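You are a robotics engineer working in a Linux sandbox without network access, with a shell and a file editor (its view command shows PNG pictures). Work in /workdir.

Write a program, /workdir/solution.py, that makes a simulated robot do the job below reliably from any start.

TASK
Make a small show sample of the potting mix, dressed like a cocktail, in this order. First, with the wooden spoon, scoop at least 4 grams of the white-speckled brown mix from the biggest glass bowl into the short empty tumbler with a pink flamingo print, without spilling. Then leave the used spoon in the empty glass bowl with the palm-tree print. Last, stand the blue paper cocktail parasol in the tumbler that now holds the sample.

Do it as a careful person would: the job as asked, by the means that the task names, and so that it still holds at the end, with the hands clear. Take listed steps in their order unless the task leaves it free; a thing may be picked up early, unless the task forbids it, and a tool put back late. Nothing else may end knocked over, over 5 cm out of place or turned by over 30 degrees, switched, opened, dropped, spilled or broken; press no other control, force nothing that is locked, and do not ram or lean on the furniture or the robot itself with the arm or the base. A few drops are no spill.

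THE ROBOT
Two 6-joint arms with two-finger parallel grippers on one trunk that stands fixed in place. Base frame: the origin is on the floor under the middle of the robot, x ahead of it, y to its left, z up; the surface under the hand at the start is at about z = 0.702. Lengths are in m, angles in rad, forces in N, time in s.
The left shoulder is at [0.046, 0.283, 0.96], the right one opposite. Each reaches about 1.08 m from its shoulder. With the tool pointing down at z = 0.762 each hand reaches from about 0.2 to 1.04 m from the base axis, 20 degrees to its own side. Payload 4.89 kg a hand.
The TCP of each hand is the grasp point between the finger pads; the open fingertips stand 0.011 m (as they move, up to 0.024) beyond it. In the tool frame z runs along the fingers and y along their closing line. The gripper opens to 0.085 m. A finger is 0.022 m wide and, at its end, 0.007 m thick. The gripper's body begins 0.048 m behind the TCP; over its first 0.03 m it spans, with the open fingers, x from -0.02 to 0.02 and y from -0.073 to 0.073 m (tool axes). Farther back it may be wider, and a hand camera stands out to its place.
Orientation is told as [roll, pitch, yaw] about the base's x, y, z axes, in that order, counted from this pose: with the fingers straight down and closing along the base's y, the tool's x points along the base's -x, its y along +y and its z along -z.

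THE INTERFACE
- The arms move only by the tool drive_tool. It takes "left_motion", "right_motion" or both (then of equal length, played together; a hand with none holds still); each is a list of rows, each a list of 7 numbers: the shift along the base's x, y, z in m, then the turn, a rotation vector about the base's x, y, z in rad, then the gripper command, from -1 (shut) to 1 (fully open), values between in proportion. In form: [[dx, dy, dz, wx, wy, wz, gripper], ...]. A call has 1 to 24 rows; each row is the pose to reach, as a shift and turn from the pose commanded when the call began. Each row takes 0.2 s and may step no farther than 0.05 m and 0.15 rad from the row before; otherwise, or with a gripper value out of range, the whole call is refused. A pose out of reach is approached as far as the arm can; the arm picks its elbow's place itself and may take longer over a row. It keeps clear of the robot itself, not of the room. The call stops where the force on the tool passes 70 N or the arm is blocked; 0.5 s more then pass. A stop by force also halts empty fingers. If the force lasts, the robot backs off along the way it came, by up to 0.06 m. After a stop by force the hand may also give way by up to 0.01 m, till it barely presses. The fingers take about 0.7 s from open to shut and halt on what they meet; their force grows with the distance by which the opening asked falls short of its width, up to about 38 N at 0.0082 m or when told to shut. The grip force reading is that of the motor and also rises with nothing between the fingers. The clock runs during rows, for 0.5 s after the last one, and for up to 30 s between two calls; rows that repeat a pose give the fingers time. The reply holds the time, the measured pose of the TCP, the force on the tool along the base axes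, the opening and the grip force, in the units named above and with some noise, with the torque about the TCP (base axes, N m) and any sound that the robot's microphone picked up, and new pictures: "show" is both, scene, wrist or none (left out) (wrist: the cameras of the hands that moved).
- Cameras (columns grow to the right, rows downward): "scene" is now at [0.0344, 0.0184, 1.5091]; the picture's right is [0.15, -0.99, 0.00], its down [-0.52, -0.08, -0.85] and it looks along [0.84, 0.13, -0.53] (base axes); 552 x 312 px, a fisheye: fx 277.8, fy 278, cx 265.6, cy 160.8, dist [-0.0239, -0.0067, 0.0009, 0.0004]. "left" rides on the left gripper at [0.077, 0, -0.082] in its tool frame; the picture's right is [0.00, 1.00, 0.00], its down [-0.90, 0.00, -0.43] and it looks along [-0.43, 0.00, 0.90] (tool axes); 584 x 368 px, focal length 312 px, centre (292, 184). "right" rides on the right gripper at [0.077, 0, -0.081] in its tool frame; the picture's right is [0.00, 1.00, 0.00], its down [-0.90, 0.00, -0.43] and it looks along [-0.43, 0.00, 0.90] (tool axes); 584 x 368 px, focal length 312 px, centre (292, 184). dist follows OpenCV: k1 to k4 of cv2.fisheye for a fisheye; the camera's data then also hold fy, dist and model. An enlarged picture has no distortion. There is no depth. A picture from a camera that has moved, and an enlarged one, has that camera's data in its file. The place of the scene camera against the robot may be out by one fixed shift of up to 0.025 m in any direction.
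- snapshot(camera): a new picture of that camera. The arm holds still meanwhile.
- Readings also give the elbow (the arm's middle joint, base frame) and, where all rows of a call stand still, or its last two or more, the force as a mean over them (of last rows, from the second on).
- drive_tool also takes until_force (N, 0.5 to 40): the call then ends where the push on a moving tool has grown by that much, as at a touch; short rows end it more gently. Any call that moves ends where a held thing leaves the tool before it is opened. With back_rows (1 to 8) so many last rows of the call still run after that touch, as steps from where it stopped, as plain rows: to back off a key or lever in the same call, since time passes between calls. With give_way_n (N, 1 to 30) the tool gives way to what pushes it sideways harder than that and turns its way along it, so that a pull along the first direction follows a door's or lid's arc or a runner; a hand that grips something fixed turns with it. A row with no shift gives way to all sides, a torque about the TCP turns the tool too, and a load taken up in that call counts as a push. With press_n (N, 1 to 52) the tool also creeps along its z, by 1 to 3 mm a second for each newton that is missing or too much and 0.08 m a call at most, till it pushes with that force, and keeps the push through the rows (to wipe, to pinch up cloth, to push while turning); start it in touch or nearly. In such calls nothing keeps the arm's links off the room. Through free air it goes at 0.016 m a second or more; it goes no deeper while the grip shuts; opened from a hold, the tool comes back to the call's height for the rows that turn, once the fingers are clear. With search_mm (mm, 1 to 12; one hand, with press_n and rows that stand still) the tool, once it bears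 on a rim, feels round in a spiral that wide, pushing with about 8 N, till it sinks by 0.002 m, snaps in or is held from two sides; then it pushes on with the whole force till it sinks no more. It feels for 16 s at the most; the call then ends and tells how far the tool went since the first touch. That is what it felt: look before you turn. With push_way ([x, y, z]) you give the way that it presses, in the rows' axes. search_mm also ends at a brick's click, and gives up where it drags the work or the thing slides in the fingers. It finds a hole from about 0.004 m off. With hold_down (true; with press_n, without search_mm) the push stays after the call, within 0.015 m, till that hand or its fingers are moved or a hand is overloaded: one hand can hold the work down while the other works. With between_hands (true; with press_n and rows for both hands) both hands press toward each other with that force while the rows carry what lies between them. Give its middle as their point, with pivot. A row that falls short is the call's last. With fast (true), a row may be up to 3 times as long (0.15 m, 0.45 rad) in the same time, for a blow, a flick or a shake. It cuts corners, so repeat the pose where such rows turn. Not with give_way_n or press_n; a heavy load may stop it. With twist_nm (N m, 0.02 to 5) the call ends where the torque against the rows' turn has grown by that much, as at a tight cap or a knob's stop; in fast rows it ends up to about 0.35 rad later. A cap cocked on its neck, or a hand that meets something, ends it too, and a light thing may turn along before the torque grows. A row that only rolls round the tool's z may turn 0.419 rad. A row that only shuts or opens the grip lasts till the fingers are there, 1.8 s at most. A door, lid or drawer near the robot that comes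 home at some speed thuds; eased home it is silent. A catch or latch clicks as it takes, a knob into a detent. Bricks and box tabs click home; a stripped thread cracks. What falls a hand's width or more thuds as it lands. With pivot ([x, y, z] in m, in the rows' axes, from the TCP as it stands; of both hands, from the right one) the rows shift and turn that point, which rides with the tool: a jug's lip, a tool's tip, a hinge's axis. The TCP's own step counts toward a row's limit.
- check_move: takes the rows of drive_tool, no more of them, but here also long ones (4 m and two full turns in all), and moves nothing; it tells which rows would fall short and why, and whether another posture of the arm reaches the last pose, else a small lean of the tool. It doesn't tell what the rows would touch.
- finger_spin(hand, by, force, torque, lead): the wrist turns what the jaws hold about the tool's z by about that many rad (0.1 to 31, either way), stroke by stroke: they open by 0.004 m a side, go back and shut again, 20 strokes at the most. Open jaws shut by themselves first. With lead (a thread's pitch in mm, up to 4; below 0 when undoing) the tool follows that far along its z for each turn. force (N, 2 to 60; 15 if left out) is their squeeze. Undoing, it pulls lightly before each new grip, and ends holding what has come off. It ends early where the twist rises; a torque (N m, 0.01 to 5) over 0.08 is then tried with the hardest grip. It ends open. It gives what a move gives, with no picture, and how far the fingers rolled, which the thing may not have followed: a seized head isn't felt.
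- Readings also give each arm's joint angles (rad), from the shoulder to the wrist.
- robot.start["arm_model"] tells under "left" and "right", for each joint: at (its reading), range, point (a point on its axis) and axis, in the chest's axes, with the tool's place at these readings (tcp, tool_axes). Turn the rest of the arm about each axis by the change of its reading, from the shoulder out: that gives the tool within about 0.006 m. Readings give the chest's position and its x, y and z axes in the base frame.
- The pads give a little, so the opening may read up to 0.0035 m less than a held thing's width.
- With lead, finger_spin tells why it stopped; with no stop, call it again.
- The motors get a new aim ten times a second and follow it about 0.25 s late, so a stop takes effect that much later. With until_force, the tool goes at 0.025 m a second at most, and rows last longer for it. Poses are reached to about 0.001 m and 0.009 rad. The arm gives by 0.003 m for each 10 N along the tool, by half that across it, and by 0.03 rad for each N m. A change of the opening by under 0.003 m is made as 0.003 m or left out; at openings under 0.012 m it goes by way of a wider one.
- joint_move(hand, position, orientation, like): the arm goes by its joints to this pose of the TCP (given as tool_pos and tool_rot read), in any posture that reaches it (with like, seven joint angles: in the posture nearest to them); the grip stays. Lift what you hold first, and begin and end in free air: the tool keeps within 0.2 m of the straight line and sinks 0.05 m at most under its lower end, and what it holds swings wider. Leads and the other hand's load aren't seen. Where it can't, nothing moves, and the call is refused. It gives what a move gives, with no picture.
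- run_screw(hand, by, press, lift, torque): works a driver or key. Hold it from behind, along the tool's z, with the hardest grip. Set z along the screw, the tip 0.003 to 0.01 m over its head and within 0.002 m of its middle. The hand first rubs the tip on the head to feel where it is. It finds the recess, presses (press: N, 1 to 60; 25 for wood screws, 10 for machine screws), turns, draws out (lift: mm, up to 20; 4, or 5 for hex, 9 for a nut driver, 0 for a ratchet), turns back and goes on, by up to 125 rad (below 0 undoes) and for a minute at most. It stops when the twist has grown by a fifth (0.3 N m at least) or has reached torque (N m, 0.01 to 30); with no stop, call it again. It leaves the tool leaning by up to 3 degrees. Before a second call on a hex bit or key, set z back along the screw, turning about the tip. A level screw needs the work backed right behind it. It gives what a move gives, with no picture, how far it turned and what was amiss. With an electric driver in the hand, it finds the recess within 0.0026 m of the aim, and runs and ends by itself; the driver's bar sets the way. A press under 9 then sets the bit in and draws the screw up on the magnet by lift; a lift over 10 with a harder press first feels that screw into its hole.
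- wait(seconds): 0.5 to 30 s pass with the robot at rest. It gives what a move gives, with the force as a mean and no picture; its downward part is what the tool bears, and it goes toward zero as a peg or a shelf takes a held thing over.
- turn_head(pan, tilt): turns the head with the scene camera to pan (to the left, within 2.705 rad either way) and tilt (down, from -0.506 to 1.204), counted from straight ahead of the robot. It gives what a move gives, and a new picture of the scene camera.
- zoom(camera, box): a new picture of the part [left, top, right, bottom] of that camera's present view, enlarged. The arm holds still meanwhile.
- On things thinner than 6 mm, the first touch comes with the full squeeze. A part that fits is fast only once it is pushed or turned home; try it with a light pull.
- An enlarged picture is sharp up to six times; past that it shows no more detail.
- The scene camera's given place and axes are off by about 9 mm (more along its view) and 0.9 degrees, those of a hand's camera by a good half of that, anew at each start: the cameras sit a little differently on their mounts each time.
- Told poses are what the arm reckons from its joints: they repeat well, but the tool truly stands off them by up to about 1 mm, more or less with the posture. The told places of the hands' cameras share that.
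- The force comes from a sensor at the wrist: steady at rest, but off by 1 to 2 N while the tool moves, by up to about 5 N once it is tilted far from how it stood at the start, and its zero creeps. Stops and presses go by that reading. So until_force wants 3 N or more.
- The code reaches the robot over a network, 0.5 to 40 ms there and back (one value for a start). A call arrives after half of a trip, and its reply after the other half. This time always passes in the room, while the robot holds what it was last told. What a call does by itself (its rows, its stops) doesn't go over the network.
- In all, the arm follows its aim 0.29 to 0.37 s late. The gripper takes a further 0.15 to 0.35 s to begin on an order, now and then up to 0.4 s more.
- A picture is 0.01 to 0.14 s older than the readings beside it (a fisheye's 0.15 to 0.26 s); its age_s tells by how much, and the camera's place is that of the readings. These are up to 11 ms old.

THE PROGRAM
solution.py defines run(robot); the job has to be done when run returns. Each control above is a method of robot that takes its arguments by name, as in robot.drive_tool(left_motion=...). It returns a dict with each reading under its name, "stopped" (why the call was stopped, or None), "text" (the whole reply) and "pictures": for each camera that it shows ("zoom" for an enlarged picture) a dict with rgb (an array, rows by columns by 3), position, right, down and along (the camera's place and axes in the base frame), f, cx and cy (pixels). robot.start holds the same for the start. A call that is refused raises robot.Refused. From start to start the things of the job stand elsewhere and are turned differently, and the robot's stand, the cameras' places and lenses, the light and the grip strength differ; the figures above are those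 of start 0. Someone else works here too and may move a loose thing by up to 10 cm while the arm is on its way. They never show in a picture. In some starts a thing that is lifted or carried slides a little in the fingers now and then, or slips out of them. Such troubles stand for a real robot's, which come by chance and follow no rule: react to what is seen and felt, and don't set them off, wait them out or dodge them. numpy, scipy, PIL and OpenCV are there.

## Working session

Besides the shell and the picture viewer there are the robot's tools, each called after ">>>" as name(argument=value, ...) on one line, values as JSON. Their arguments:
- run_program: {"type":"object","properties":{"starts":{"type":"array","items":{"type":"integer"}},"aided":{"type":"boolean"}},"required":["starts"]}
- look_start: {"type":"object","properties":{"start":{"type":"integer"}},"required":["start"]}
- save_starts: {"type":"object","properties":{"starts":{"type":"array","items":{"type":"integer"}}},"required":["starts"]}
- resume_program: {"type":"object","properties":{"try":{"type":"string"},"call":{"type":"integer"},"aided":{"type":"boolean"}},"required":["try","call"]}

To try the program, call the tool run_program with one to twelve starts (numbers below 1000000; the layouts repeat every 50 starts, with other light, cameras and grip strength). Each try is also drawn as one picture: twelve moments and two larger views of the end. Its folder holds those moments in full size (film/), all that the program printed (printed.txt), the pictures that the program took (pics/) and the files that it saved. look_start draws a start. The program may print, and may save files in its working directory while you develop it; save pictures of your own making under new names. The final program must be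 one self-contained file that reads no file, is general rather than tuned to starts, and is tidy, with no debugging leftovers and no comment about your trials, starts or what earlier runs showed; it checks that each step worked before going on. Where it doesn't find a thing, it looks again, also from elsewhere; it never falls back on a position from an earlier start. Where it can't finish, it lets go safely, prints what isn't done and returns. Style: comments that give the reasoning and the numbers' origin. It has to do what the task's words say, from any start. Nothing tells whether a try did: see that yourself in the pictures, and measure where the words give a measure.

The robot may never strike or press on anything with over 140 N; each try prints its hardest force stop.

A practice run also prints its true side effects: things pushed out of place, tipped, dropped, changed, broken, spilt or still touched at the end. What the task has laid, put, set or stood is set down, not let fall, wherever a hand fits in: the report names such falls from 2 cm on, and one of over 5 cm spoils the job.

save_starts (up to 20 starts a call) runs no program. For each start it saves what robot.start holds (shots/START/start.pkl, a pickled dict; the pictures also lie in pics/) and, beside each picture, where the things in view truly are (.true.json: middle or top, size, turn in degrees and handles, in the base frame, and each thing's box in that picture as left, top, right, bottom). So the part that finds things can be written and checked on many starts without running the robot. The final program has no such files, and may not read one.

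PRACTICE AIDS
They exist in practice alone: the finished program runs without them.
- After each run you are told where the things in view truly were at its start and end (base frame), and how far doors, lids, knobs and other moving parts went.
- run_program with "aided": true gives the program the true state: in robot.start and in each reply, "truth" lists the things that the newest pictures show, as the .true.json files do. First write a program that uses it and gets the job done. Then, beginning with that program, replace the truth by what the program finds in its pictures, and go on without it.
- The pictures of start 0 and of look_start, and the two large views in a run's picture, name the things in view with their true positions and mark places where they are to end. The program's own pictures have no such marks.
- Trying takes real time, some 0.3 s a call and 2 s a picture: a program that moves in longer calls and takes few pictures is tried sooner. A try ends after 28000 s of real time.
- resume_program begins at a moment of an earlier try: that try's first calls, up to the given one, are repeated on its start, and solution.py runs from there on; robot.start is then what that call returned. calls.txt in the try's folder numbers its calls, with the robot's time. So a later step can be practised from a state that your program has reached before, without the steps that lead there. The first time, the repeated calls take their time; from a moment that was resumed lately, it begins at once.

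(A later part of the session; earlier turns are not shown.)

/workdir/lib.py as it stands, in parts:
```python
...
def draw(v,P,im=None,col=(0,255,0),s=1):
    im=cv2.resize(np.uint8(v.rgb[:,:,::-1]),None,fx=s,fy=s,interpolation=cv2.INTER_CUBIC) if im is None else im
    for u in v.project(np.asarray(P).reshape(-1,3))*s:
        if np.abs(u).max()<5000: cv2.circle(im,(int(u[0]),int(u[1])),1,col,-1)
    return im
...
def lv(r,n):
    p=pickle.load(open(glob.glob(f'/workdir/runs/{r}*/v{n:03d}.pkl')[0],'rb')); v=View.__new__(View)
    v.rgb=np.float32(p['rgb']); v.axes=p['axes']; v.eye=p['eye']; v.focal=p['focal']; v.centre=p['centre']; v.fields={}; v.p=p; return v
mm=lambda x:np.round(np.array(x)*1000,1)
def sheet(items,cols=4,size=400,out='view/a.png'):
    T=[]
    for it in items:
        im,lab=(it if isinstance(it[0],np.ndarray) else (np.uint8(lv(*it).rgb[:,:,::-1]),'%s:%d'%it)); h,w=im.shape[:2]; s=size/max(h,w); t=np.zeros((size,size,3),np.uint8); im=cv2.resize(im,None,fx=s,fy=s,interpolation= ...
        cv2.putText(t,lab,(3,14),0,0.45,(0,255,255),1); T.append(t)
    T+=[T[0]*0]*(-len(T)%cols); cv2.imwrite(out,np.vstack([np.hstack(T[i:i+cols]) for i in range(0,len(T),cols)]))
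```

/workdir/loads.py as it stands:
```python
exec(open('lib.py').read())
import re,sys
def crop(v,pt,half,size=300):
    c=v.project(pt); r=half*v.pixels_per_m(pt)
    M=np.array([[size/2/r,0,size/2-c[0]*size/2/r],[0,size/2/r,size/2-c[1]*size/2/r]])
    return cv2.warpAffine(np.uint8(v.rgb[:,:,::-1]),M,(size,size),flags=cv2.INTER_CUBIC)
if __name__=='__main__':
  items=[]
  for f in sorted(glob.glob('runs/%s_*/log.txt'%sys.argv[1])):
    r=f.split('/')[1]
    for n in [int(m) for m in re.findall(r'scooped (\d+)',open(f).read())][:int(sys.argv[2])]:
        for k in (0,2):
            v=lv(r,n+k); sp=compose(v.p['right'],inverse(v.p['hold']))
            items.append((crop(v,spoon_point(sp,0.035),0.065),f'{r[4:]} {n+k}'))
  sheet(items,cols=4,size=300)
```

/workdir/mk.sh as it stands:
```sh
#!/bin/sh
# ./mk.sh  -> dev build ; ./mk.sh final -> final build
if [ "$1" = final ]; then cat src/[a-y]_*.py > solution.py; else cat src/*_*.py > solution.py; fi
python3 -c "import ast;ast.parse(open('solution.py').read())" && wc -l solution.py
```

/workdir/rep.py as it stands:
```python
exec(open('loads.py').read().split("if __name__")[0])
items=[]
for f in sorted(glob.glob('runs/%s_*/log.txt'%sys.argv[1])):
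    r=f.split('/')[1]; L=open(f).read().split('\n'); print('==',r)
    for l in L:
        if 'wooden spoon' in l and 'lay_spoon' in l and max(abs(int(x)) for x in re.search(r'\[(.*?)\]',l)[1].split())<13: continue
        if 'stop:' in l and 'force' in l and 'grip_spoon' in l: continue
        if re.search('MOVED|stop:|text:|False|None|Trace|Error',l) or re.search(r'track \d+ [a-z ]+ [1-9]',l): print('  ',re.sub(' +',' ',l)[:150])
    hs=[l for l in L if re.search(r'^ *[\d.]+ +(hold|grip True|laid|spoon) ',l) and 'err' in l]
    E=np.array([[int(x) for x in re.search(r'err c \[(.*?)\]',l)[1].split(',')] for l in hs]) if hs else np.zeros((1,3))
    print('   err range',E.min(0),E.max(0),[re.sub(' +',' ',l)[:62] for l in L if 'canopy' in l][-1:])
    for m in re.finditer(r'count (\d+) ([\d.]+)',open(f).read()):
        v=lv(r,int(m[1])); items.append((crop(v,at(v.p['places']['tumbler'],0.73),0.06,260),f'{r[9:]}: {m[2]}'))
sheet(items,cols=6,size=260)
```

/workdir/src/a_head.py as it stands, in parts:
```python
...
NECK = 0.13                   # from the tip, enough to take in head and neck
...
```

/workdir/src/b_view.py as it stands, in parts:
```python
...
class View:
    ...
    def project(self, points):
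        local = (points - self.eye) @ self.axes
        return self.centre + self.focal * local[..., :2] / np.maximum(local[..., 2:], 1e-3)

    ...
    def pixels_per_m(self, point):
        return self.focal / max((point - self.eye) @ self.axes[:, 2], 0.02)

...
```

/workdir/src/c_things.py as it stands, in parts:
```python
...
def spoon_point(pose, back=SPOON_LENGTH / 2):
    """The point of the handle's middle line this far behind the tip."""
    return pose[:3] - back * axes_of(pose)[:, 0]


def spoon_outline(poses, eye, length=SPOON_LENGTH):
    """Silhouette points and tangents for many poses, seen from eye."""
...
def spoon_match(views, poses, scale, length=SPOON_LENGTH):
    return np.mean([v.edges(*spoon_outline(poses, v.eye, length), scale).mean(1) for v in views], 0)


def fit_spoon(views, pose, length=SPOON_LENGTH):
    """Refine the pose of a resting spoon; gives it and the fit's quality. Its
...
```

View /workdir/runs/031_start0/film.png

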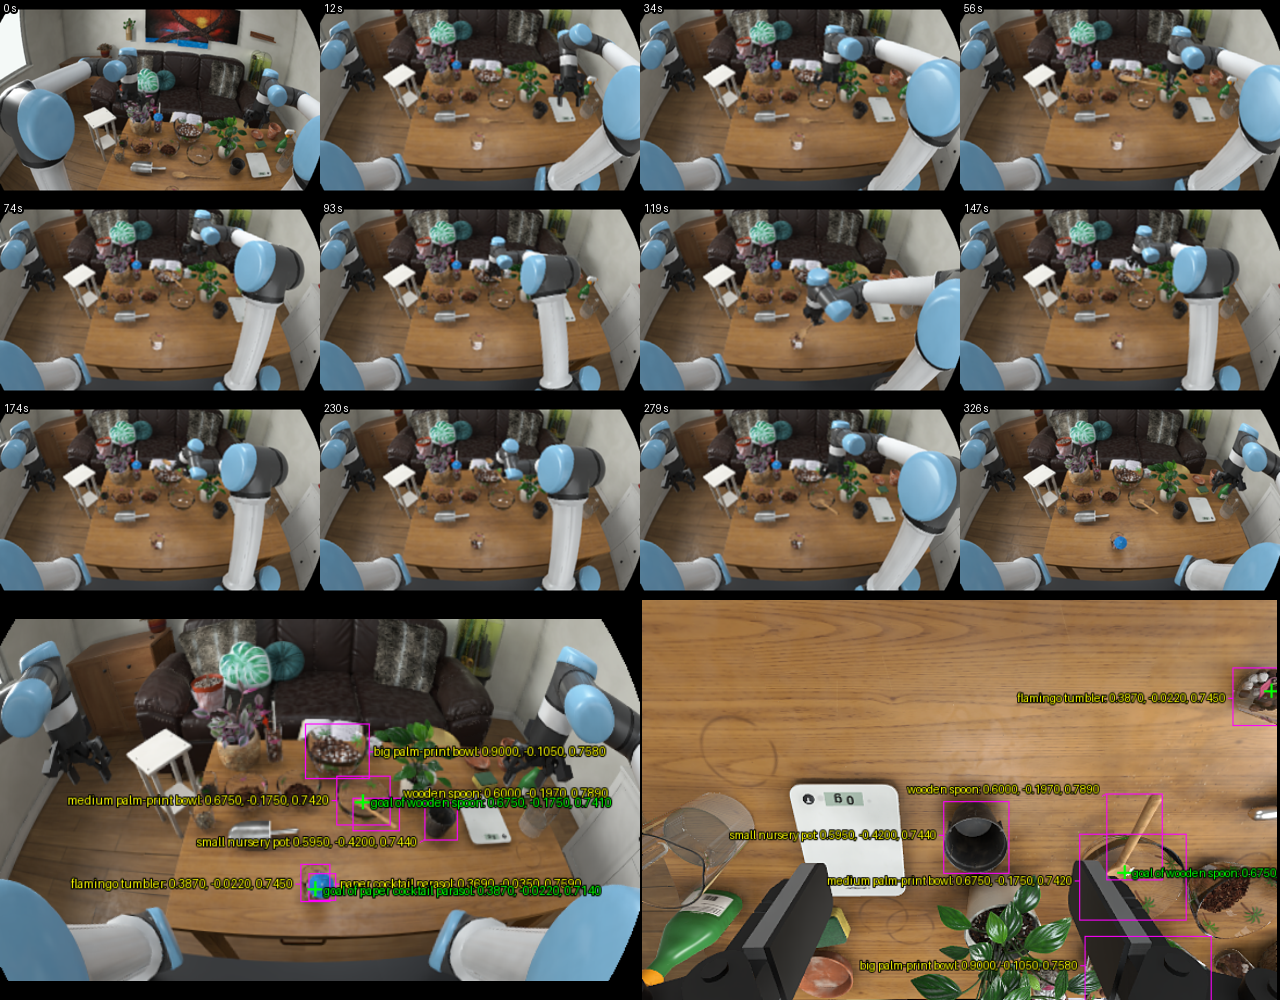

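```bash
cd /workdir && cp solution.py final_v1.py && ./mk.sh
```

```text
1248 solution.py
```

>>> run_program(starts=[0,1,3,4,5,6,9,12], aided=true)

```text
start 0: the program ran to its end; ended at 232 s after 169 calls; force stops 0; side effects: none; picture: runs/032_start0/film.png
truly, at the start (base frame, m): wooden spoon middle [0.545, -0.165, 0.71], turned 88.0 degrees; big palm-print bowl middle [0.9, -0.105, 0.758], turned -90.0 degrees; flamingo tumbler middle [0.387, -0.022, 0.745], turned 75.0 degrees; medium palm-print bowl middle [0.675, -0.175, 0.742], turned -85.0 degrees; paper cocktail parasol middle [0.921, 0.12, 0.83], turned -85.0 degrees; small nursery pot middle [0.595, -0.42, 0.744], turned -90.0 degrees; potted climbing plant middle [0.79, -0.37, 0.815], turned -90.0 degrees; small flamingo bowl middle [0.71, 0.195, 0.738], turned -35.0 degrees; plain glass tumbler middle [0.615, 0.325, 0.745], turned -20.0 degrees; palm-print tumbler middle [0.74, 0.335, 0.745], turned 0.0 degrees; flour scoop middle [0.565, 0.13, 0.723], turned -86.0 degrees; flamingo stirrer middle [0.938, 0.129, 0.808], turned -89.0 degrees; spotted paper straw middle [0.942, 0.115, 0.825], turned -88.0 degrees; small palm-print bowl middle [0.725, 0.025, 0.738], turned -70.0 degrees; potted tradescantia middle [0.909, 0.259, 0.863], turned -90.0 degrees; kitchen scale middle [0.635, -0.625, 0.711], turned -90.0 degrees
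truly, at the end (base frame, m): wooden spoon middle [0.6, -0.196, 0.789], turned 14.0 degrees; big palm-print bowl middle [0.9, -0.105, 0.758], turned -90.0 degrees; flamingo tumbler middle [0.386, -0.022, 0.745], turned 76.0 degrees; medium palm-print bowl middle [0.675, -0.175, 0.742], turned -85.0 degrees; paper cocktail parasol middle [0.366, -0.034, 0.759], turned -84.0 degrees; small nursery pot middle [0.595, -0.42, 0.744], turned -90.0 degrees
truly, parts that move: left table drawer slides from 0 (shut) to 300 (open) mm: 0 at the start, 0 to 0 on the way, 0 at the end; pull-out reading board slides from 0 (shut) to 150 (open) mm: 150 at the start, 150 to 150 on the way, 150 at the end
count 13.0
Done.

start 1: the program ran to its end; ended at 268 s after 197 calls; force stops 0; side effects: none; picture: runs/032_start1/film.png
truly, at the start (base frame, m): wooden spoon middle [0.545, -0.115, 0.71], turned 88.0 degrees; big palm-print bowl middle [0.9, -0.056, 0.758], turned -90.0 degrees; flamingo tumbler middle [0.391, 0.049, 0.745], turned -131.0 degrees; medium palm-print bowl middle [0.675, -0.125, 0.742], turned -85.0 degrees; paper cocktail parasol middle [0.921, 0.169, 0.83], turned -85.0 degrees; potted climbing plant middle [0.79, -0.32, 0.815], turned -90.0 degrees; flour scoop middle [0.565, 0.18, 0.723], turned -86.0 degrees; small flamingo bowl middle [0.71, 0.245, 0.738], turned -35.0 degrees; small nursery pot middle [0.595, -0.37, 0.744], turned -90.0 degrees; plain glass tumbler middle [0.615, 0.375, 0.745], turned -20.0 degrees; small palm-print bowl middle [0.725, 0.075, 0.738], turned -70.0 degrees; palm-print tumbler middle [0.74, 0.385, 0.745], turned 0.0 degrees; flamingo tumbler middle [0.979, -0.21, 0.745], turned -90.0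 degrees; potted tradescantia middle [0.909, 0.308, 0.863], turned -90.0 degrees; tall flamingo glass middle [0.929, 0.17, 0.782], turned -90.0 degrees; kitchen scale middle [0.635, -0.575, 0.711], turned -90.0 degrees
truly, at the end (base frame, m): wooden spoon middle [0.609, -0.153, 0.789], turned 19.0 degrees; big palm-print bowl middle [0.9, -0.056, 0.758], turned -90.0 degrees; flamingo tumbler middle [0.391, 0.049, 0.745], turned -131.0 degrees; medium palm-print bowl middle [0.683, -0.128, 0.742], turned -80.0 degrees; paper cocktail parasol middle [0.368, 0.037, 0.76], turned -85.0 degrees; small nursery pot middle [0.595, -0.37, 0.744], turned -90.0 degrees; plain glass tumbler middle [0.615, 0.375, 0.745], turned -20.0 degrees
truly, parts that move: kitchen scale tare button slides from 0 (shut) to 2 (open) mm: -0 at the start, -0 to -0 on the way, -0 at the end; left table drawer slides from 0 (shut) to 300 (open) mm: 0 at the start, 0 to 0 on the way, 0 at the end; pull-out reading board slides from 0 (shut) to 150 (open) mm: 150 at the start, 150 to 150 on the way, 150 at the end
count 13.5
Done.

start 3: the program ran to its end; ended at 240 s after 169 calls; force stops 0; side effects: none; picture: runs/032_start3/film.png
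truly, at the start (base frame, m): wooden spoon middle [0.421, -0.089, 0.71], turned 93.0 degrees; big palm-print bowl middle [0.85, -0.106, 0.758], turned -90.0 degrees; flamingo tumbler middle [0.283, -0.039, 0.745], turned -2.0 degrees; medium palm-print bowl middle [0.625, -0.175, 0.742], turned -85.0 degrees; paper cocktail parasol middle [0.871, 0.119, 0.83], turned -85.0 degrees; small flamingo bowl middle [0.66, 0.195, 0.738], turned -35.0 degrees; palm-print tumbler middle [0.69, 0.335, 0.745], turned 0.0 degrees; plain glass tumbler middle [0.565, 0.325, 0.745], turned -20.0 degrees; flamingo stirrer middle [0.888, 0.129, 0.808], turned -89.0 degrees; potted tradescantia middle [0.859, 0.259, 0.863], turned -90.0 degrees; spotted paper straw middle [0.892, 0.115, 0.825], turned -88.0 degrees; flour scoop middle [0.515, 0.13, 0.723], turned -86.0 degrees; small palm-print bowl middle [0.675, 0.025, 0.738], turned -70.0 degrees; tall flamingo glass middle [0.879, 0.12, 0.782], turned -90.0 degrees; small nursery pot middle [0.545, -0.42, 0.744], turned -90.0 degrees; potted climbing plant middle [0.74, -0.37, 0.815], turned -90.0 degrees
truly, at the end (base frame, m): wooden spoon middle [0.55, -0.196, 0.789], turned 15.0 degrees; big palm-print bowl middle [0.85, -0.106, 0.758], turned -90.0 degrees; flamingo tumbler middle [0.283, -0.039, 0.745], turned -2.0 degrees; medium palm-print bowl middle [0.625, -0.175, 0.742], turned -85.0 degrees; paper cocktail parasol middle [0.262, -0.052, 0.76], turned -84.0 degrees; small nursery pot middle [0.545, -0.42, 0.744], turned -90.0 degrees; plain glass tumbler middle [0.565, 0.325, 0.745], turned -20.0 degrees
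truly, parts that move: left table drawer slides from 0 (shut) to 300 (open) mm: 0 at the start, 0 to 0 on the way, 0 at the end; right table drawer slides from 0 (shut) to 300 (open) mm: 0 at the start, 0 to 0 on the way, 0 at the end; pull-out reading board slides from 0 (shut) to 150 (open) mm: 150 at the start, 150 to 150 on the way, 150 at the end
count 12.3
Done.

start 4: the program ran to its end; ended at 266 s after 205 calls; force stops 0; side effects: none; picture: runs/032_start4/film.png
truly, at the start (base frame, m): wooden spoon middle [0.595, -0.115, 0.71], turned 88.0 degrees; big palm-print bowl middle [0.95, -0.055, 0.758], turned -90.0 degrees; flamingo tumbler middle [0.426, 0.004, 0.745], turned -168.0 degrees; medium palm-print bowl middle [0.725, -0.125, 0.742], turned -85.0 degrees; paper cocktail parasol middle [0.971, 0.17, 0.83], turned -85.0 degrees; small nursery pot middle [0.645, -0.37, 0.744], turned -90.0 degrees; potted climbing plant middle [0.84, -0.32, 0.815], turned -90.0 degrees; plain glass tumbler middle [0.665, 0.375, 0.745], turned -20.0 degrees; small flamingo bowl middle [0.76, 0.245, 0.738], turned -35.0 degrees; palm-print tumbler middle [0.79, 0.385, 0.745], turned 0.0 degrees; kitchen scale middle [0.685, -0.575, 0.711], turned -90.0 degrees; flour scoop middle [0.615, 0.18, 0.723], turned -86.0 degrees; kitchen scale tare button middle [0.599, -0.63, 0.721], slid to -0.0 (shut 0.0, open 0.002); flamingo stirrer middle [0.988, 0.179, 0.808], turned -89.0 degrees; potted tradescantia middle [0.959, 0.309, 0.863], turned -90.0 degrees; small palm-print bowl middle [0.775, 0.075, 0.738], turned -70.0 degrees
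truly, at the end (base frame, m): wooden spoon middle [0.651, -0.151, 0.789], turned 18.0 degrees; big palm-print bowl middle [0.95, -0.055, 0.758], turned -90.0 degrees; flamingo tumbler middle [0.426, 0.004, 0.745], turned -167.0 degrees; medium palm-print bowl middle [0.725, -0.125, 0.742], turned -85.0 degrees; paper cocktail parasol middle [0.445, 0.019, 0.759], turned -85.0 degrees
truly, parts that move: kitchen scale tare button slides from 0 (shut) to 2 (open) mm: -0 at the start, -0 to -0 on the way, -0 at the end; left table drawer slides from 0 (shut) to 300 (open) mm: 0 at the start, 0 to 0 on the way, 0 at the end; right table drawer slides from 0 (shut) to 300 (open) mm: 0 at the start, 0 to 0 on the way, 0 at the end; pull-out reading board slides from 0 (shut) to 150 (open) mm: 150 at the start, 150 to 150 on the way, 150 at the end
count 14.5
Done.

start 5: the program ran to its end; ended at 259 s after 187 calls; force stops 0; side effects: none; picture: runs/032_start5/film.png
truly, at the start (base frame, m): wooden spoon middle [0.545, -0.115, 0.71], turned 88.0 degrees; big palm-print bowl middle [0.9, -0.056, 0.758], turned -90.0 degrees; flamingo tumbler middle [0.413, -0.037, 0.745], turned -17.0 degrees; medium palm-print bowl middle [0.675, -0.125, 0.742], turned -85.0 degrees; paper cocktail parasol middle [0.921, 0.169, 0.83], turned -85.0 degrees; potted climbing plant middle [0.79, -0.32, 0.815], turned -90.0 degrees; small nursery pot middle [0.595, -0.37, 0.744], turned -90.0 degrees; plain glass tumbler middle [0.615, 0.375, 0.745], turned -20.0 degrees; small flamingo bowl middle [0.71, 0.245, 0.738], turned -35.0 degrees; flour scoop middle [0.565, 0.18, 0.723], turned -86.0 degrees; palm-print tumbler middle [0.74, 0.385, 0.745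], turned 0.0 degrees; kitchen scale middle [0.635, -0.575, 0.711], turned -90.0 degrees; small palm-print bowl middle [0.725, 0.075, 0.738], turned -70.0 degrees; flamingo stirrer middle [0.938, 0.179, 0.808], turned -89.0 degrees; potted tradescantia middle [0.909, 0.308, 0.863], turned -90.0 degrees; flamingo tumbler middle [0.979, -0.21, 0.745], turned -90.0 degrees
truly, at the end (base frame, m): wooden spoon middle [0.602, -0.149, 0.788], turned 19.0 degrees; big palm-print bowl middle [0.9, -0.056, 0.758], turned -90.0 degrees; flamingo tumbler middle [0.413, -0.037, 0.745], turned -17.0 degrees; medium palm-print bowl middle [0.675, -0.125, 0.742], turned -85.0 degrees; paper cocktail parasol middle [0.391, -0.049, 0.76], turned -84.0 degrees; small nursery pot middle [0.595, -0.37, 0.744], turned -90.0 degrees; plain glass tumbler middle [0.615, 0.375, 0.745], turned -20.0 degrees
truly, parts that move: kitchen scale tare button slides from 0 (shut) to 2 (open) mm: -0 at the start, -0 to -0 on the way, -0 at the end; left table drawer slides from 0 (shut) to 300 (open) mm: 0 at the start, 0 to 0 on the way, 0 at the end; pull-out reading board slides from 0 (shut) to 150 (open) mm: 150 at the start, 150 to 150 on the way, 150 at the end
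count 12.7
Done.

start 6: the program ran to its end; ended at 236 s after 184 calls; force stops 0; side effects: none; picture: runs/032_start6/film.png
truly, at the start (base frame, m): wooden spoon middle [0.595, -0.065, 0.71], turned 88.0 degrees; big palm-print bowl middle [0.95, -0.006, 0.758], turned -90.0 degrees; flamingo tumbler middle [0.491, 0.088, 0.745], turned -26.0 degrees; medium palm-print bowl middle [0.725, -0.075, 0.742], turned -85.0 degrees; paper cocktail parasol middle [0.971, 0.219, 0.83], turned -85.0 degrees; flour scoop middle [0.615, 0.23, 0.723], turned -86.0 degrees; plain glass tumbler middle [0.665, 0.425, 0.745], turned -20.0 degrees; small flamingo bowl middle [0.76, 0.295, 0.738], turned -35.0 degrees; small palm-print bowl middle [0.775, 0.125, 0.738], turned -70.0 degrees; small nursery pot middle [0.645, -0.32, 0.744], turned -90.0 degrees; palm-print tumbler middle [0.79, 0.435, 0.745], turned 0.0 degrees; potted climbing plant middle [0.84, -0.27, 0.815], turned -90.0 degrees; left table drawer middle [0.505, 0.107, 0.597], slid to 0.0 (shut 0.0, open 0.3)
truly, at the end (base frame, m): wooden spoon middle [0.652, -0.103, 0.789], turned 22.0 degrees; big palm-print bowl middle [0.95, -0.006, 0.758], turned -90.0 degrees; flamingo tumbler middle [0.491, 0.088, 0.745], turned -26.0 degrees; medium palm-print bowl middle [0.725, -0.075, 0.742], turned -85.0 degrees; paper cocktail parasol middle [0.479, 0.072, 0.76], turned -86.0 degrees
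truly, parts that move: left table drawer slides from 0 (shut) to 300 (open) mm: 0 at the start, 0 to 0 on the way, 0 at the end; right table drawer slides from 0 (shut) to 300 (open) mm: 0 at the start, 0 to 0 on the way, 0 at the end; pull-out reading board slides from 0 (shut) to 150 (open) mm: 150 at the start, 150 to 150 on the way, 150 at the end
count 13.4
Done.

start 9: the program ran to its end; ended at 308 s after 221 calls; force stops 0; side effects: none; picture: runs/032_start9/film.png
truly, at the start (base frame, m): wooden spoon middle [0.545, -0.065, 0.71], turned 88.0 degrees; big palm-print bowl middle [0.9, -0.006, 0.758], turned -90.0 degrees; flamingo tumbler middle [0.4, 0.021, 0.745], turned 151.0 degrees; medium palm-print bowl middle [0.675, -0.075, 0.742], turned -85.0 degrees; paper cocktail parasol middle [0.921, 0.219, 0.83], turned -85.0 degrees; potted climbing plant middle [0.79, -0.27, 0.815], turned -90.0 degrees; palm-print tumbler middle [0.74, 0.435, 0.745], turned 0.0 degrees; small flamingo bowl middle [0.71, 0.295, 0.738], turned -35.0 degrees; plain glass tumbler middle [0.615, 0.425, 0.745], turned -20.0 degrees; small nursery pot middle [0.595, -0.32, 0.744], turned -90.0 degrees; potted tradescantia middle [0.909, 0.358, 0.863], turned -90.0 degrees; flamingo stirrer middle [0.938, 0.229, 0.808], turned -89.0 degrees; flour scoop middle [0.565, 0.23, 0.723], turned -86.0 degrees; tall flamingo glass middle [0.929, 0.22, 0.782], turned -90.0 degrees; small palm-print bowl middle [0.725, 0.125, 0.738], turned -70.0 degrees; kitchen scale middle [0.635, -0.525, 0.711], turned -90.0 degrees
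truly, at the end (base frame, m): wooden spoon middle [0.605, -0.107, 0.788], turned 23.0 degrees; big palm-print bowl middle [0.9, -0.006, 0.758], turned -90.0 degrees; flamingo tumbler middle [0.4, 0.021, 0.745], turned 151.0 degrees; medium palm-print bowl middle [0.675, -0.075, 0.742], turned -85.0 degrees; paper cocktail parasol middle [0.378, 0.007, 0.76], turned -85.0 degrees; plain glass tumbler middle [0.615, 0.425, 0.745], turned -20.0 degrees; small nursery pot middle [0.595, -0.32, 0.744], turned -90.0 degrees; kitchen scale tare button middle [0.549, -0.58, 0.721], slid to -0.0 (shut 0.0, open 0.002)
truly, parts that move: kitchen scale tare button slides from 0 (shut) to 2 (open) mm: -0 at the start, -0 to -0 on the way, -0 at the end; left table drawer slides from 0 (shut) to 300 (open) mm: 0 at the start, 0 to 0 on the way, 0 at the end; right table drawer slides from 0 (shut) to 300 (open) mm: 0 at the start, 0 to 0 on the way, 0 at the end; pull-out reading board slides from 0 (shut) to 150 (open) mm: 150 at the start, 150 to 150 on the way, 150 at the end
count 0.1
count 13.7
Done.

start 12: the program ran to its end; ended at 463 s after 373 calls; force stops 0; side effects: none; picture: runs/032_start12/film.png
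truly, at the start (base frame, m): wooden spoon middle [0.545, -0.065, 0.71], turned 88.0 degrees; big palm-print bowl middle [0.9, -0.006, 0.758], turned -90.0 degrees; flamingo tumbler middle [0.432, 0.031, 0.745], turned -37.0 degrees; medium palm-print bowl middle [0.675, -0.075, 0.742], turned -85.0 degrees; paper cocktail parasol middle [0.921, 0.219, 0.83], turned -85.0 degrees; small flamingo bowl middle [0.71, 0.295, 0.738], turned -35.0 degrees; plain glass tumbler middle [0.615, 0.425, 0.745], turned -20.0 degrees; palm-print tumbler middle [0.74, 0.435, 0.745], turned 0.0 degrees; flour scoop middle [0.565, 0.23, 0.723], turned -86.0 degrees; small palm-print bowl middle [0.725, 0.125, 0.738], turned -70.0 degrees; potted tradescantia middle [0.909, 0.358, 0.863], turned -90.0 degrees; tall flamingo glass middle [0.929, 0.22, 0.782], turned -90.0 degrees; small nursery pot middle [0.595, -0.32, 0.744], turned -90.0 degrees; potted climbing plant middle [0.79, -0.27, 0.815], turned -90.0 degrees
truly, at the end (base frame, m): wooden spoon middle [0.825, -0.036, 0.811], turned 24.0 degrees; big palm-print bowl middle [0.9, -0.006, 0.758], turned -90.0 degrees; flamingo tumbler middle [0.432, 0.031, 0.745], turned -37.0 degrees; medium palm-print bowl middle [0.657, -0.125, 0.742], turned -84.0 degrees; paper cocktail parasol middle [0.921, 0.219, 0.83], turned -85.0 degrees; plain glass tumbler middle [0.615, 0.425, 0.745], turned -20.0 degrees; small nursery pot middle [0.598, -0.321, 0.744], turned -90.0 degrees; kitchen scale tare button middle [0.549, -0.58, 0.721], slid to -0.0 (shut 0.0, open 0.002)
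truly, parts that move: kitchen scale tare button slides from 0 (shut) to 2 (open) mm: -0 at the start, -0 to -0 on the way, -0 at the end; left table drawer slides from 0 (shut) to 300 (open) mm: 0 at the start, 0 to 0 on the way, 0 at the end; right table drawer slides from 0 (shut) to 300 (open) mm: 0 at the start, 0 to 0 on the way, 0 at the end
count 10.8
count 17.5
Stopped: the spoon doesn't come to rest in the empty bowl. Not done: leave the spoon in the empty bowl; stand the parasol in the tumbler
```

```bash
cd /workdir && python3 rep.py 032
```

```text
== 032_start0
   206.5 * MOVED flamingo stirrer [-2 -1 0] tilt 16 stand_parasol>take_parasol
   208.3 * MOVED flamingo stirrer [-1 1 0] tilt 15 stand_parasol>take_parasol
   err range [-6 -1 -5] [1 2 1] ['226.9 canopy 48 [357 -33 783] [-15.6 2.2] miss 0.1 [ 2 -2 2]']
== 032_start1
    49.4 * MOVED wooden spoon [ 51 -26 0] tilt 0 fill_tumbler>take_spoon_to_work>grip_spoon>close_in
    49.4 * MOVED wooden spoon [ 6 -3 0] tilt 0 fill_tumbler>take_spoon_to_work>grip_spoon>close_in>spoon_lies_still
    49.4 still 13 False
    51.1 grip False 30 [0 0] -0.0 0.028
    83.0 * MOVED medium palm-print bowl [ 8 -3 0] tilt 0 fill_tumbler>take_spoon_to_work>lay_spoon>bring_spoon>close_in
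   101.8 track 23 empty bowl 9 q 0.62 [1 1]
   101.8 still 23 False
   101.8 grip False 3 [0 0] -0.0 0.0276
   241.5 * MOVED flamingo stirrer [-3 -1 0] tilt 15 stand_parasol>take_parasol
   241.5 * MOVED spotted paper straw [-1 -1 0] tilt 16 stand_parasol>take_parasol
   255.4 stop: stopped in row 2 (left hand): the force stand_parasol>set_parasol
   err range [-5 -2 -6] [4 0 3] ['262.9 canopy 57 [364 34 785] [-11.7 5.7] miss 0.2 [-1 0 3]']
== 032_start12
    47.2 * MOVED medium palm-print bowl [-18 -50 0] tilt 0 fill_tumbler>take_spoon_to_work>grip_spoon>close_in
    47.2 track 11 empty bowl 43 q 0.45 [4 8]
    47.2 still 11 False
    48.4 grip False 30 [0 0] -0.0 0.0283
    66.8 track 14 empty bowl 9 q 0.60 [ 0 -1]
    66.8 still 14 False
    66.8 grip False 8 [0 0] -0.0 0.0283
    92.7 grip False 5 [0 0] -0.0 0.0277
   115.5 * MOVED small nursery pot [ 1 -1 0] tilt 0 fill_tumbler>take_spoon_to_work>grip_spoon
   118.3 grip False 5 [0 0] -0.0 0.028
   143.9 grip False 5 [0 0] -0.0 0.028
   378.0 still 71 False
   379.9 text: right hand out of reach, approached as far as the arm can: row 4 (row 4: joint 3 at its end (1 is at the shoulder); short by 0.009 m and 0
   379.9 grip False 52 [0 0] -0.0 0.028
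   389.4 still 77 False
   391.2 grip False 52 [0 0] -0.0 0.0283
   400.8 still 83 False
   402.5 grip False 52 [0 0] -0.0 0.0283
   412.5 still 89 False
   414.4 grip False 52 [0 0] -0.0 0.0277
   423.9 still 95 False
   425.6 text: right hand out of reach, approached as far as the arm can: row 4 (row 4: joint 3 at its end (1 is at the shoulder); short by 0.009 m and 0
   425.6 grip False 51 [0 0] -0.0 0.0277
   435.2 still 101 False
   437.0 grip False 52 [0 0] -0.0 0.0283
   446.6 still 107 False
   448.8 grip False 52 [0 0] -0.0 0.028
   457.2 still 112 False
   458.6 grip False 51 [0 0] -0.0 0.0283
   err range [-6 -1 -4] [5 2 1] []
== 032_start3
    46.4 track 10 empty bowl None q 0.25 [1 0]
   212.9 * MOVED flamingo stirrer [-3 -1 0] tilt 16 stand_parasol>take_parasol
   212.9 * MOVED spotted paper straw [-1 -1 0] tilt 16 stand_parasol>take_parasol
   err range [-5 -1 -5] [5 1 1] ['234.6 canopy 48 [257 -55 784] [-12. 3.3] miss 0.1 [0 2 3]']
== 032_start4
   221.0 * MOVED flamingo tumbler [-2 -1 1] tilt 2 stand_parasol>set_parasol
   221.0 stop: stopped in row 2 (left hand): the force stand_parasol>set_parasol
   222.8 * MOVED flamingo tumbler [ 2 1 -1] tilt 0 stand_parasol>set_parasol
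   222.8 * MOVED paper cocktail parasol [10 1 -2] tilt 21 stand_parasol>set_parasol
   231.2 parasol taken False 0.0196 [ 12 -6 -100]
   256.2 * MOVED paper cocktail parasol [-4 2 -2] tilt 15 stand_parasol>set_parasol
   err range [-3 -1 -5] [7 1 3] ['260.7 canopy 59 [446 29 784] [ 5.3 -15. ] miss 0.2 [ 1 -3 1]']
== 032_start5
    47.6 * MOVED wooden spoon [-48 36 0] tilt 13 fill_tumbler>take_spoon_to_work>grip_spoon>close_in
    47.6 still 13 False
    49.3 * MOVED wooden spoon [-15 12 0] tilt 0 fill_tumbler>take_spoon_to_work>grip_spoon>close_in
    49.3 grip False 30 [0 0] -0.0 0.0287
   232.2 * MOVED flamingo stirrer [-3 -1 0] tilt 15 stand_parasol>take_parasol
   232.2 * MOVED spotted paper straw [-1 -1 0] tilt 16 stand_parasol>take_parasol
   245.8 stop: stopped in row 2 (left hand): the force stand_parasol>set_parasol
   err range [-7 -1 -6] [4 1 2] ['253.1 canopy 54 [387 -51 784] [-11.9 3.5] miss 0.1 [-1 1 3]']
== 032_start6
   212.3 * MOVED flamingo stirrer [-2 -1 0] tilt 16 stand_parasol>take_parasol
   214.2 * MOVED spotted paper straw [ 0 -1 1] tilt 16 stand_parasol>take_parasol
   224.2 * MOVED flamingo tumbler [-1 -1 0] tilt 1 stand_parasol>set_parasol
   226.3 * MOVED flamingo tumbler [1 1 0] tilt 0 stand_parasol>set_parasol
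   226.3 * MOVED paper cocktail parasol [14 -3 0] tilt 8 stand_parasol>set_parasol
   err range [-5 -2 -6] [2 2 2] ['231.0 canopy 49 [484 68 785] [7.3 7.2] miss 0.2 [-1 1 3]']
== 032_start9
    48.5 * MOVED wooden spoon [-44 -15 0] tilt 6 fill_tumbler>take_spoon_to_work>grip_spoon>close_in
    50.7 * MOVED wooden spoon [-16 -6 0] tilt 0 fill_tumbler>take_spoon_to_work>grip_spoon
    57.0 grip False 30 [0 0] -0.0 0.0281
    84.6 stop: stopped in row 5 (right hand): the held fill_tumbler>take_spoon_to_work>lay_spoon>bring_spoon>close_in
   220.5 stop: stopped in row 2 (right hand): the force fill_tumbler>lay_spoon
   259.6 stop: stopped in row 2 (right hand): the force leave_spoon>lay_spoon
   err range [-8 -1 -8] [3 3 1] ['303.0 canopy 62 [374 6 785] [-9.3 4. ] miss 0.1 [0 0 3]']
```

View /workdir/view/a.png

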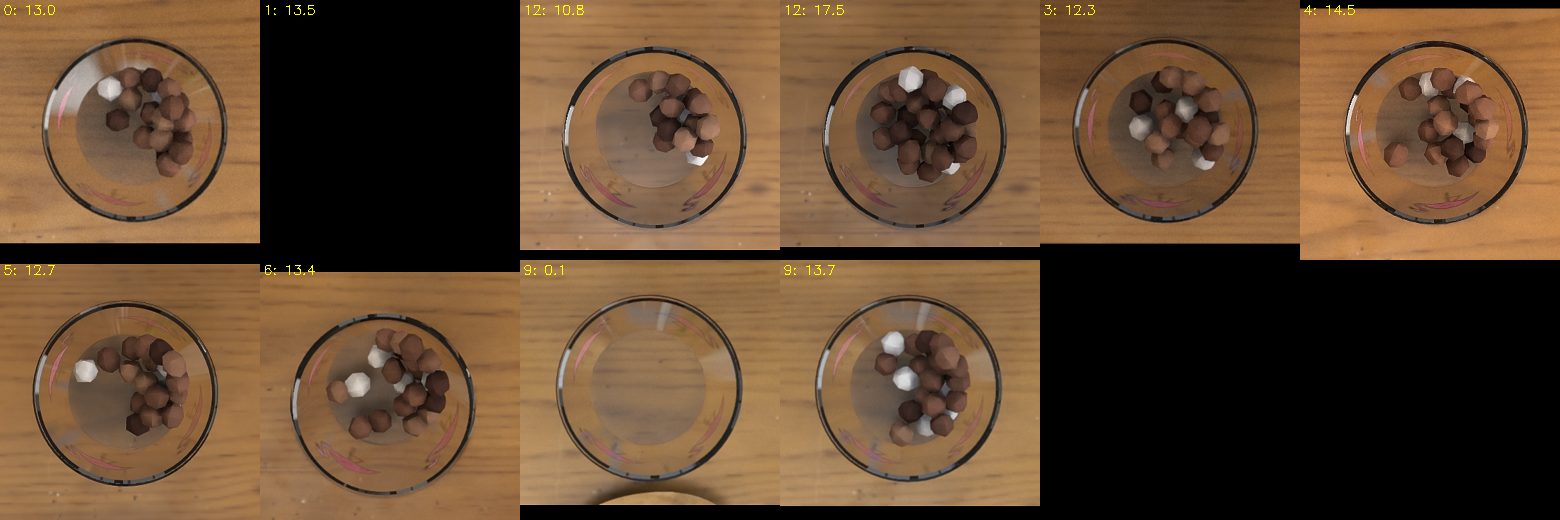

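```bash
cd /workdir && sed -n '/^36[0-9]/,/^40[0-9]/p' runs/032_start12/log.txt | cut -c1-170 | head -30; cat > t.py <<'EOF'
exec(open('loads.py').read().split("if __name__")[0])
items=[]
for n in (66,67,68,69,70,71):
    v=lv('032_start12',n); sp=v.p['spoon']
    pts,_=spoon_outline(sp[None],v.eye,NECK)
    pose,q=fit_spoon([v],sp,NECK)
    print(n,v.p['cam'],v.p['stack'],'q %.2f'%q,mm(spoon_point(pose,0.05)-spoon_point(sp,0.05)), spoon_match([v],sp[None],0.002,NECK))
    im=draw(v,pts,s=2); im=draw(v,spoon_outline(pose[None],v.eye,NECK)[0],im,(0,0,255),s=2)
    u=(v.project(spoon_point(sp,0.08))*2).astype(int); h=int(2*0.13*v.pixels_per_m(sp[:3]))
    im=im[max(0,u[1]-h):u[1]+h,max(0,u[0]-h):u[0]+h]
    items.append((im,str(n)))
sheet(items,cols=3,size=480)
EOF
python3 t.py; grep -n count runs/032_start1/log.txt
```

```text
360.5 laid big bowl 19.9 err c [2, 2, -2] h [3, 2, -1]
364.4   track 64 tumbler 0.0 q 0.67 [ 1 -1]
368.4 count 65 17.5
372.8 spoon 66 [957  20 757] [23.8 19.7] q 0.40 err c [-5, 1, 1] h [-4, 1, 3]
375.4   track 68 empty bowl 0.0 q 0.42 [ 0 -1]
375.4   track 68 big bowl 0.0 q 0.50 [ 1 -1]
375.4   still 68 True
376.7   track 69 empty bowl 0.0 q 0.43 [ 0 -1]
376.7   track 69 big bowl 0.0 q 0.43 [ 1 -1]
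376.7   still 69 True
378.0   track 70 empty bowl 0.0 q 0.46 [ 0 -1]
378.0   track 70 big bowl 0.0 q 0.37 [ 1 -1]
378.0   still 71 False
379.9    text: right hand out of reach, approached as far as the arm can: row 4 (row 4: joint 3 at its end (1 is at the shoulder); short by 0.009 m and 0.0 rad) leave_spo
379.9 grip False 52 [0 0] -0.0 0.028
384.2 spoon 72 [957  21 757] [23.9 20. ] q 0.38 err c [-6, 1, 0] h [-5, 2, 2]
384.2    check: tool turned by [0.105, -0.244, 0.0] rad about the base axes)
384.2    check: l turned by [0.471, -0.192, -0.122] rad about the base axes)
386.9   track 74 empty bowl 0.0 q 0.40 [ 0 -1]
386.9   track 74 big bowl 0.0 q 0.49 [ 1 -1]
386.9   still 74 True
388.1   track 75 empty bowl 0.0 q 0.56 [ 0 -1]
388.1   track 75 big bowl 0.0 q 0.44 [ 1 -1]
388.1   still 75 True
389.4   track 76 empty bowl 0.0 q 0.56 [ 0 -1]
389.4   track 76 big bowl 0.0 q 0.37 [ 1 -1]
389.4   still 77 False
391.2 grip False 52 [0 0] -0.0 0.0283
395.6 spoon 78 [953  19 760] [23.8 19.4] q 0.38 err c [0, 1, 0] h [1, 1, 2]
398.2   track 80 empty bowl 0.0 q 0.40 [ 0 -1]
66 right leave_spoon>find_spoon q 0.36 [ 1.2  3.6 -0. ] [0.256]
67 right leave_spoon>find_spoon q 0.37 [ 0.2  1.7 -0. ] [0.344]
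68 head leave_spoon>grip_spoon>close_in>spoon_lies_still q 0.33 [ 2.6 -2.7  0. ] [0.212]
69 head leave_spoon>grip_spoon>close_in>spoon_lies_still q 0.32 [ 2.7 -1.9  0. ] [0.22]
70 head leave_spoon>grip_spoon>close_in>spoon_lies_still q 0.40 [-10.4  -4.7   0. ] [0.225]
71 right leave_spoon>grip_spoon>close_in>spoon_lies_still q 0.00 [-0.  0.  0.] [0.]
58:188.9 count 37 13.5
```

View /workdir/view/a.png

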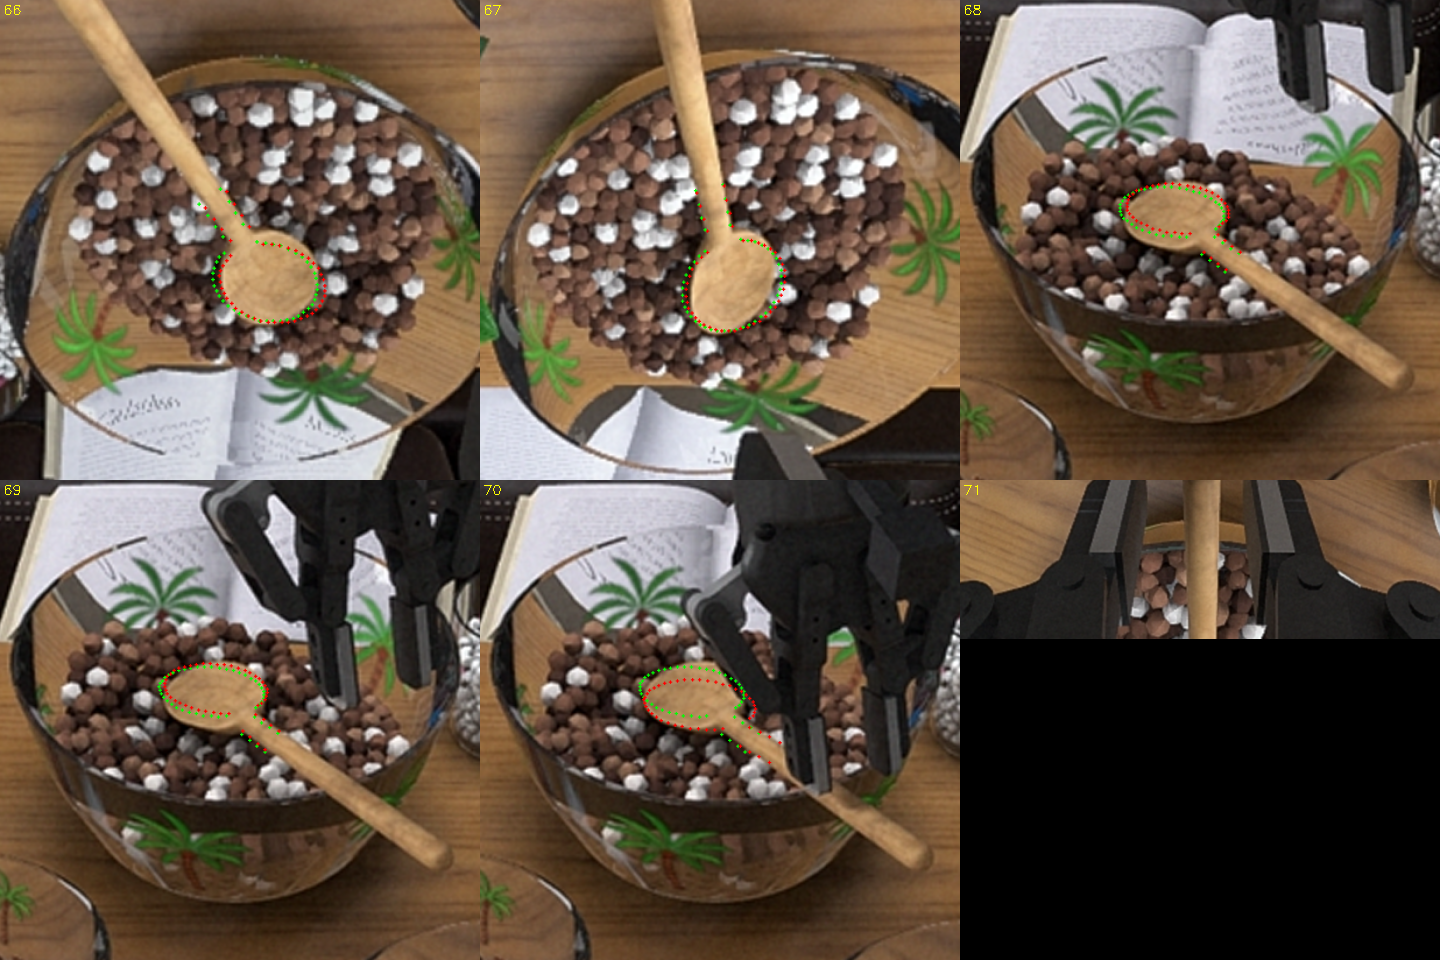

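```bash
cd /workdir && sed -n '1,62p' runs/032_start12/log.txt | cut -c1-150; cat > t.py <<'EOF'
exec(open('loads.py').read().split("if __name__")[0])
sheet([('032_start12',n) for n in (15,17,19,20,22,24,25,27,29,30,32,34)],cols=4,size=400)
EOF
python3 t.py
```

```text
  8.7 mount left [-1 -7 -7] 0.1
 15.5 mount right [ 2 -4  5] 0.0
 29.6 head True [-9  4 16] ('tumbler', [433, 30], array([ 1, -1])) ('empty bowl', [676, -76], array([ 1, -1])) ('big bowl', [901, -7], array([ 1, -1])
 37.7 spoon 8 [551  83 708] [88.  0.] q 0.57 err c [2, 1, 0] h [2, 2, 0]
 45.9   track 10 tumbler 0.0 q 0.66 [ 1 -1]
 45.9   track 10 empty bowl 0.0 q 0.59 [ 1 -1]
 45.9   still 10 True
 47.2    * MOVED medium palm-print bowl [-18 -50   0] tilt 0 fill_tumbler>take_spoon_to_work>grip_spoon>close_in
 47.2   track 11 tumbler 0.0 q 0.67 [ 1 -1]
 47.2   track 11 empty bowl 43 q 0.45 [4 8]
 47.2   still 11 False
 48.4 grip False 30 [0 0] -0.0 0.0283
 58.1 spoon 12 [551  83 708] [88.  0.] q 0.58 err c [2, 1, 0] h [2, 2, 0]
 66.8   track 14 empty bowl 9 q 0.60 [ 0 -1]
 66.8   still 14 False
 66.8 grip False 8 [0 0] -0.0 0.0283
 77.0 spoon 15 [552  83 708] [87.9  0. ] q 0.59 err c [2, 1, 0] h [2, 2, 0]
 85.8   track 17 empty bowl 0.0 q 0.61 [ 0 -1]
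 85.8   still 17 True
 86.9   track 18 empty bowl 0.0 q 0.61 [ 0 -1]
 86.9   still 18 True
 88.1   track 19 empty bowl 0.0 q 0.60 [ 0 -1]
 88.1   still 19 True
 90.0    stop: stopped in row 2 (right hand): the force fill_tumbler>take_spoon_to_work>grip_spoon
 92.7 grip False 5 [0 0] -0.0 0.0277
102.8 spoon 20 [551  83 708] [88.  0.] q 0.58 err c [2, 1, 0] h [1, 2, 0]
111.3   track 22 empty bowl 0.0 q 0.60 [ 0 -1]
111.3   still 22 True
112.5   track 23 empty bowl 0.0 q 0.61 [ 0 -1]
112.5   still 23 True
113.7   track 24 empty bowl 0.0 q 0.61 [ 0 -1]
113.7   still 24 True
115.5    * MOVED small nursery pot [ 1 -1  0] tilt 0 fill_tumbler>take_spoon_to_work>grip_spoon
115.5    stop: stopped in row 2 (right hand): the force fill_tumbler>take_spoon_to_work>grip_spoon
118.3 grip False 5 [0 0] -0.0 0.028
128.3 spoon 25 [552  83 708] [88.  0.] q 0.58 err c [2, 1, 0] h [2, 2, 0]
136.9   track 27 empty bowl 0.0 q 0.61 [ 0 -1]
136.9   still 27 True
138.1   track 28 empty bowl 0.0 q 0.61 [ 0 -1]
138.1   still 28 True
139.2   track 29 empty bowl 0.0 q 0.60 [ 0 -1]
139.2   still 29 True
141.1    stop: stopped in row 2 (right hand): the force fill_tumbler>take_spoon_to_work>grip_spoon
143.9 grip False 5 [0 0] -0.0 0.028
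154.0 spoon 30 [551  83 708] [88.  0.] q 0.57 err c [1, 1, 0] h [1, 2, 0]
162.7   track 32 empty bowl 0.0 q 0.61 [ 0 -1]
162.7   still 32 True
163.9   track 33 empty bowl 0.0 q 0.61 [ 0 -1]
163.9   still 33 True
165.0   track 34 empty bowl 0.0 q 0.61 [ 0 -1]
165.0   still 34 True
167.3    stop: stopped in row 2 (right hand): the force fill_tumbler>take_spoon_to_work>grip_spoon
170.5 grip True 5 [-287   20] 20.0 0.0123 err c [1, 0, -2] h [1, 0, -2]
180.6   hold 35 [-284   20] 20.0 q 0.38 err c [5, 1, -3] h [5, 1, -2]
180.6   track 35 big bowl 0.0 q 0.43 [ 1 -1]
182.4   track 36 big bowl 0.0 q 0.36 [ 1 -1]
188.6 laid big bowl 19.7 err c [5, 1, -3] h [5, 1, -2]
192.4 spoon 37 [957  15 759] [22.7 19.5] q 0.46 err c [0, 2, 1] h [0, 1, 2]
194.7   track 39 empty bowl 0.0 q 0.55 [ 0 -1]
194.7   track 39 big bowl 0.0 q 0.50 [ 1 -1]
194.7   still 39 True
196.0   track 40 empty bowl 0.0 q 0.55 [ 0 -1]
```

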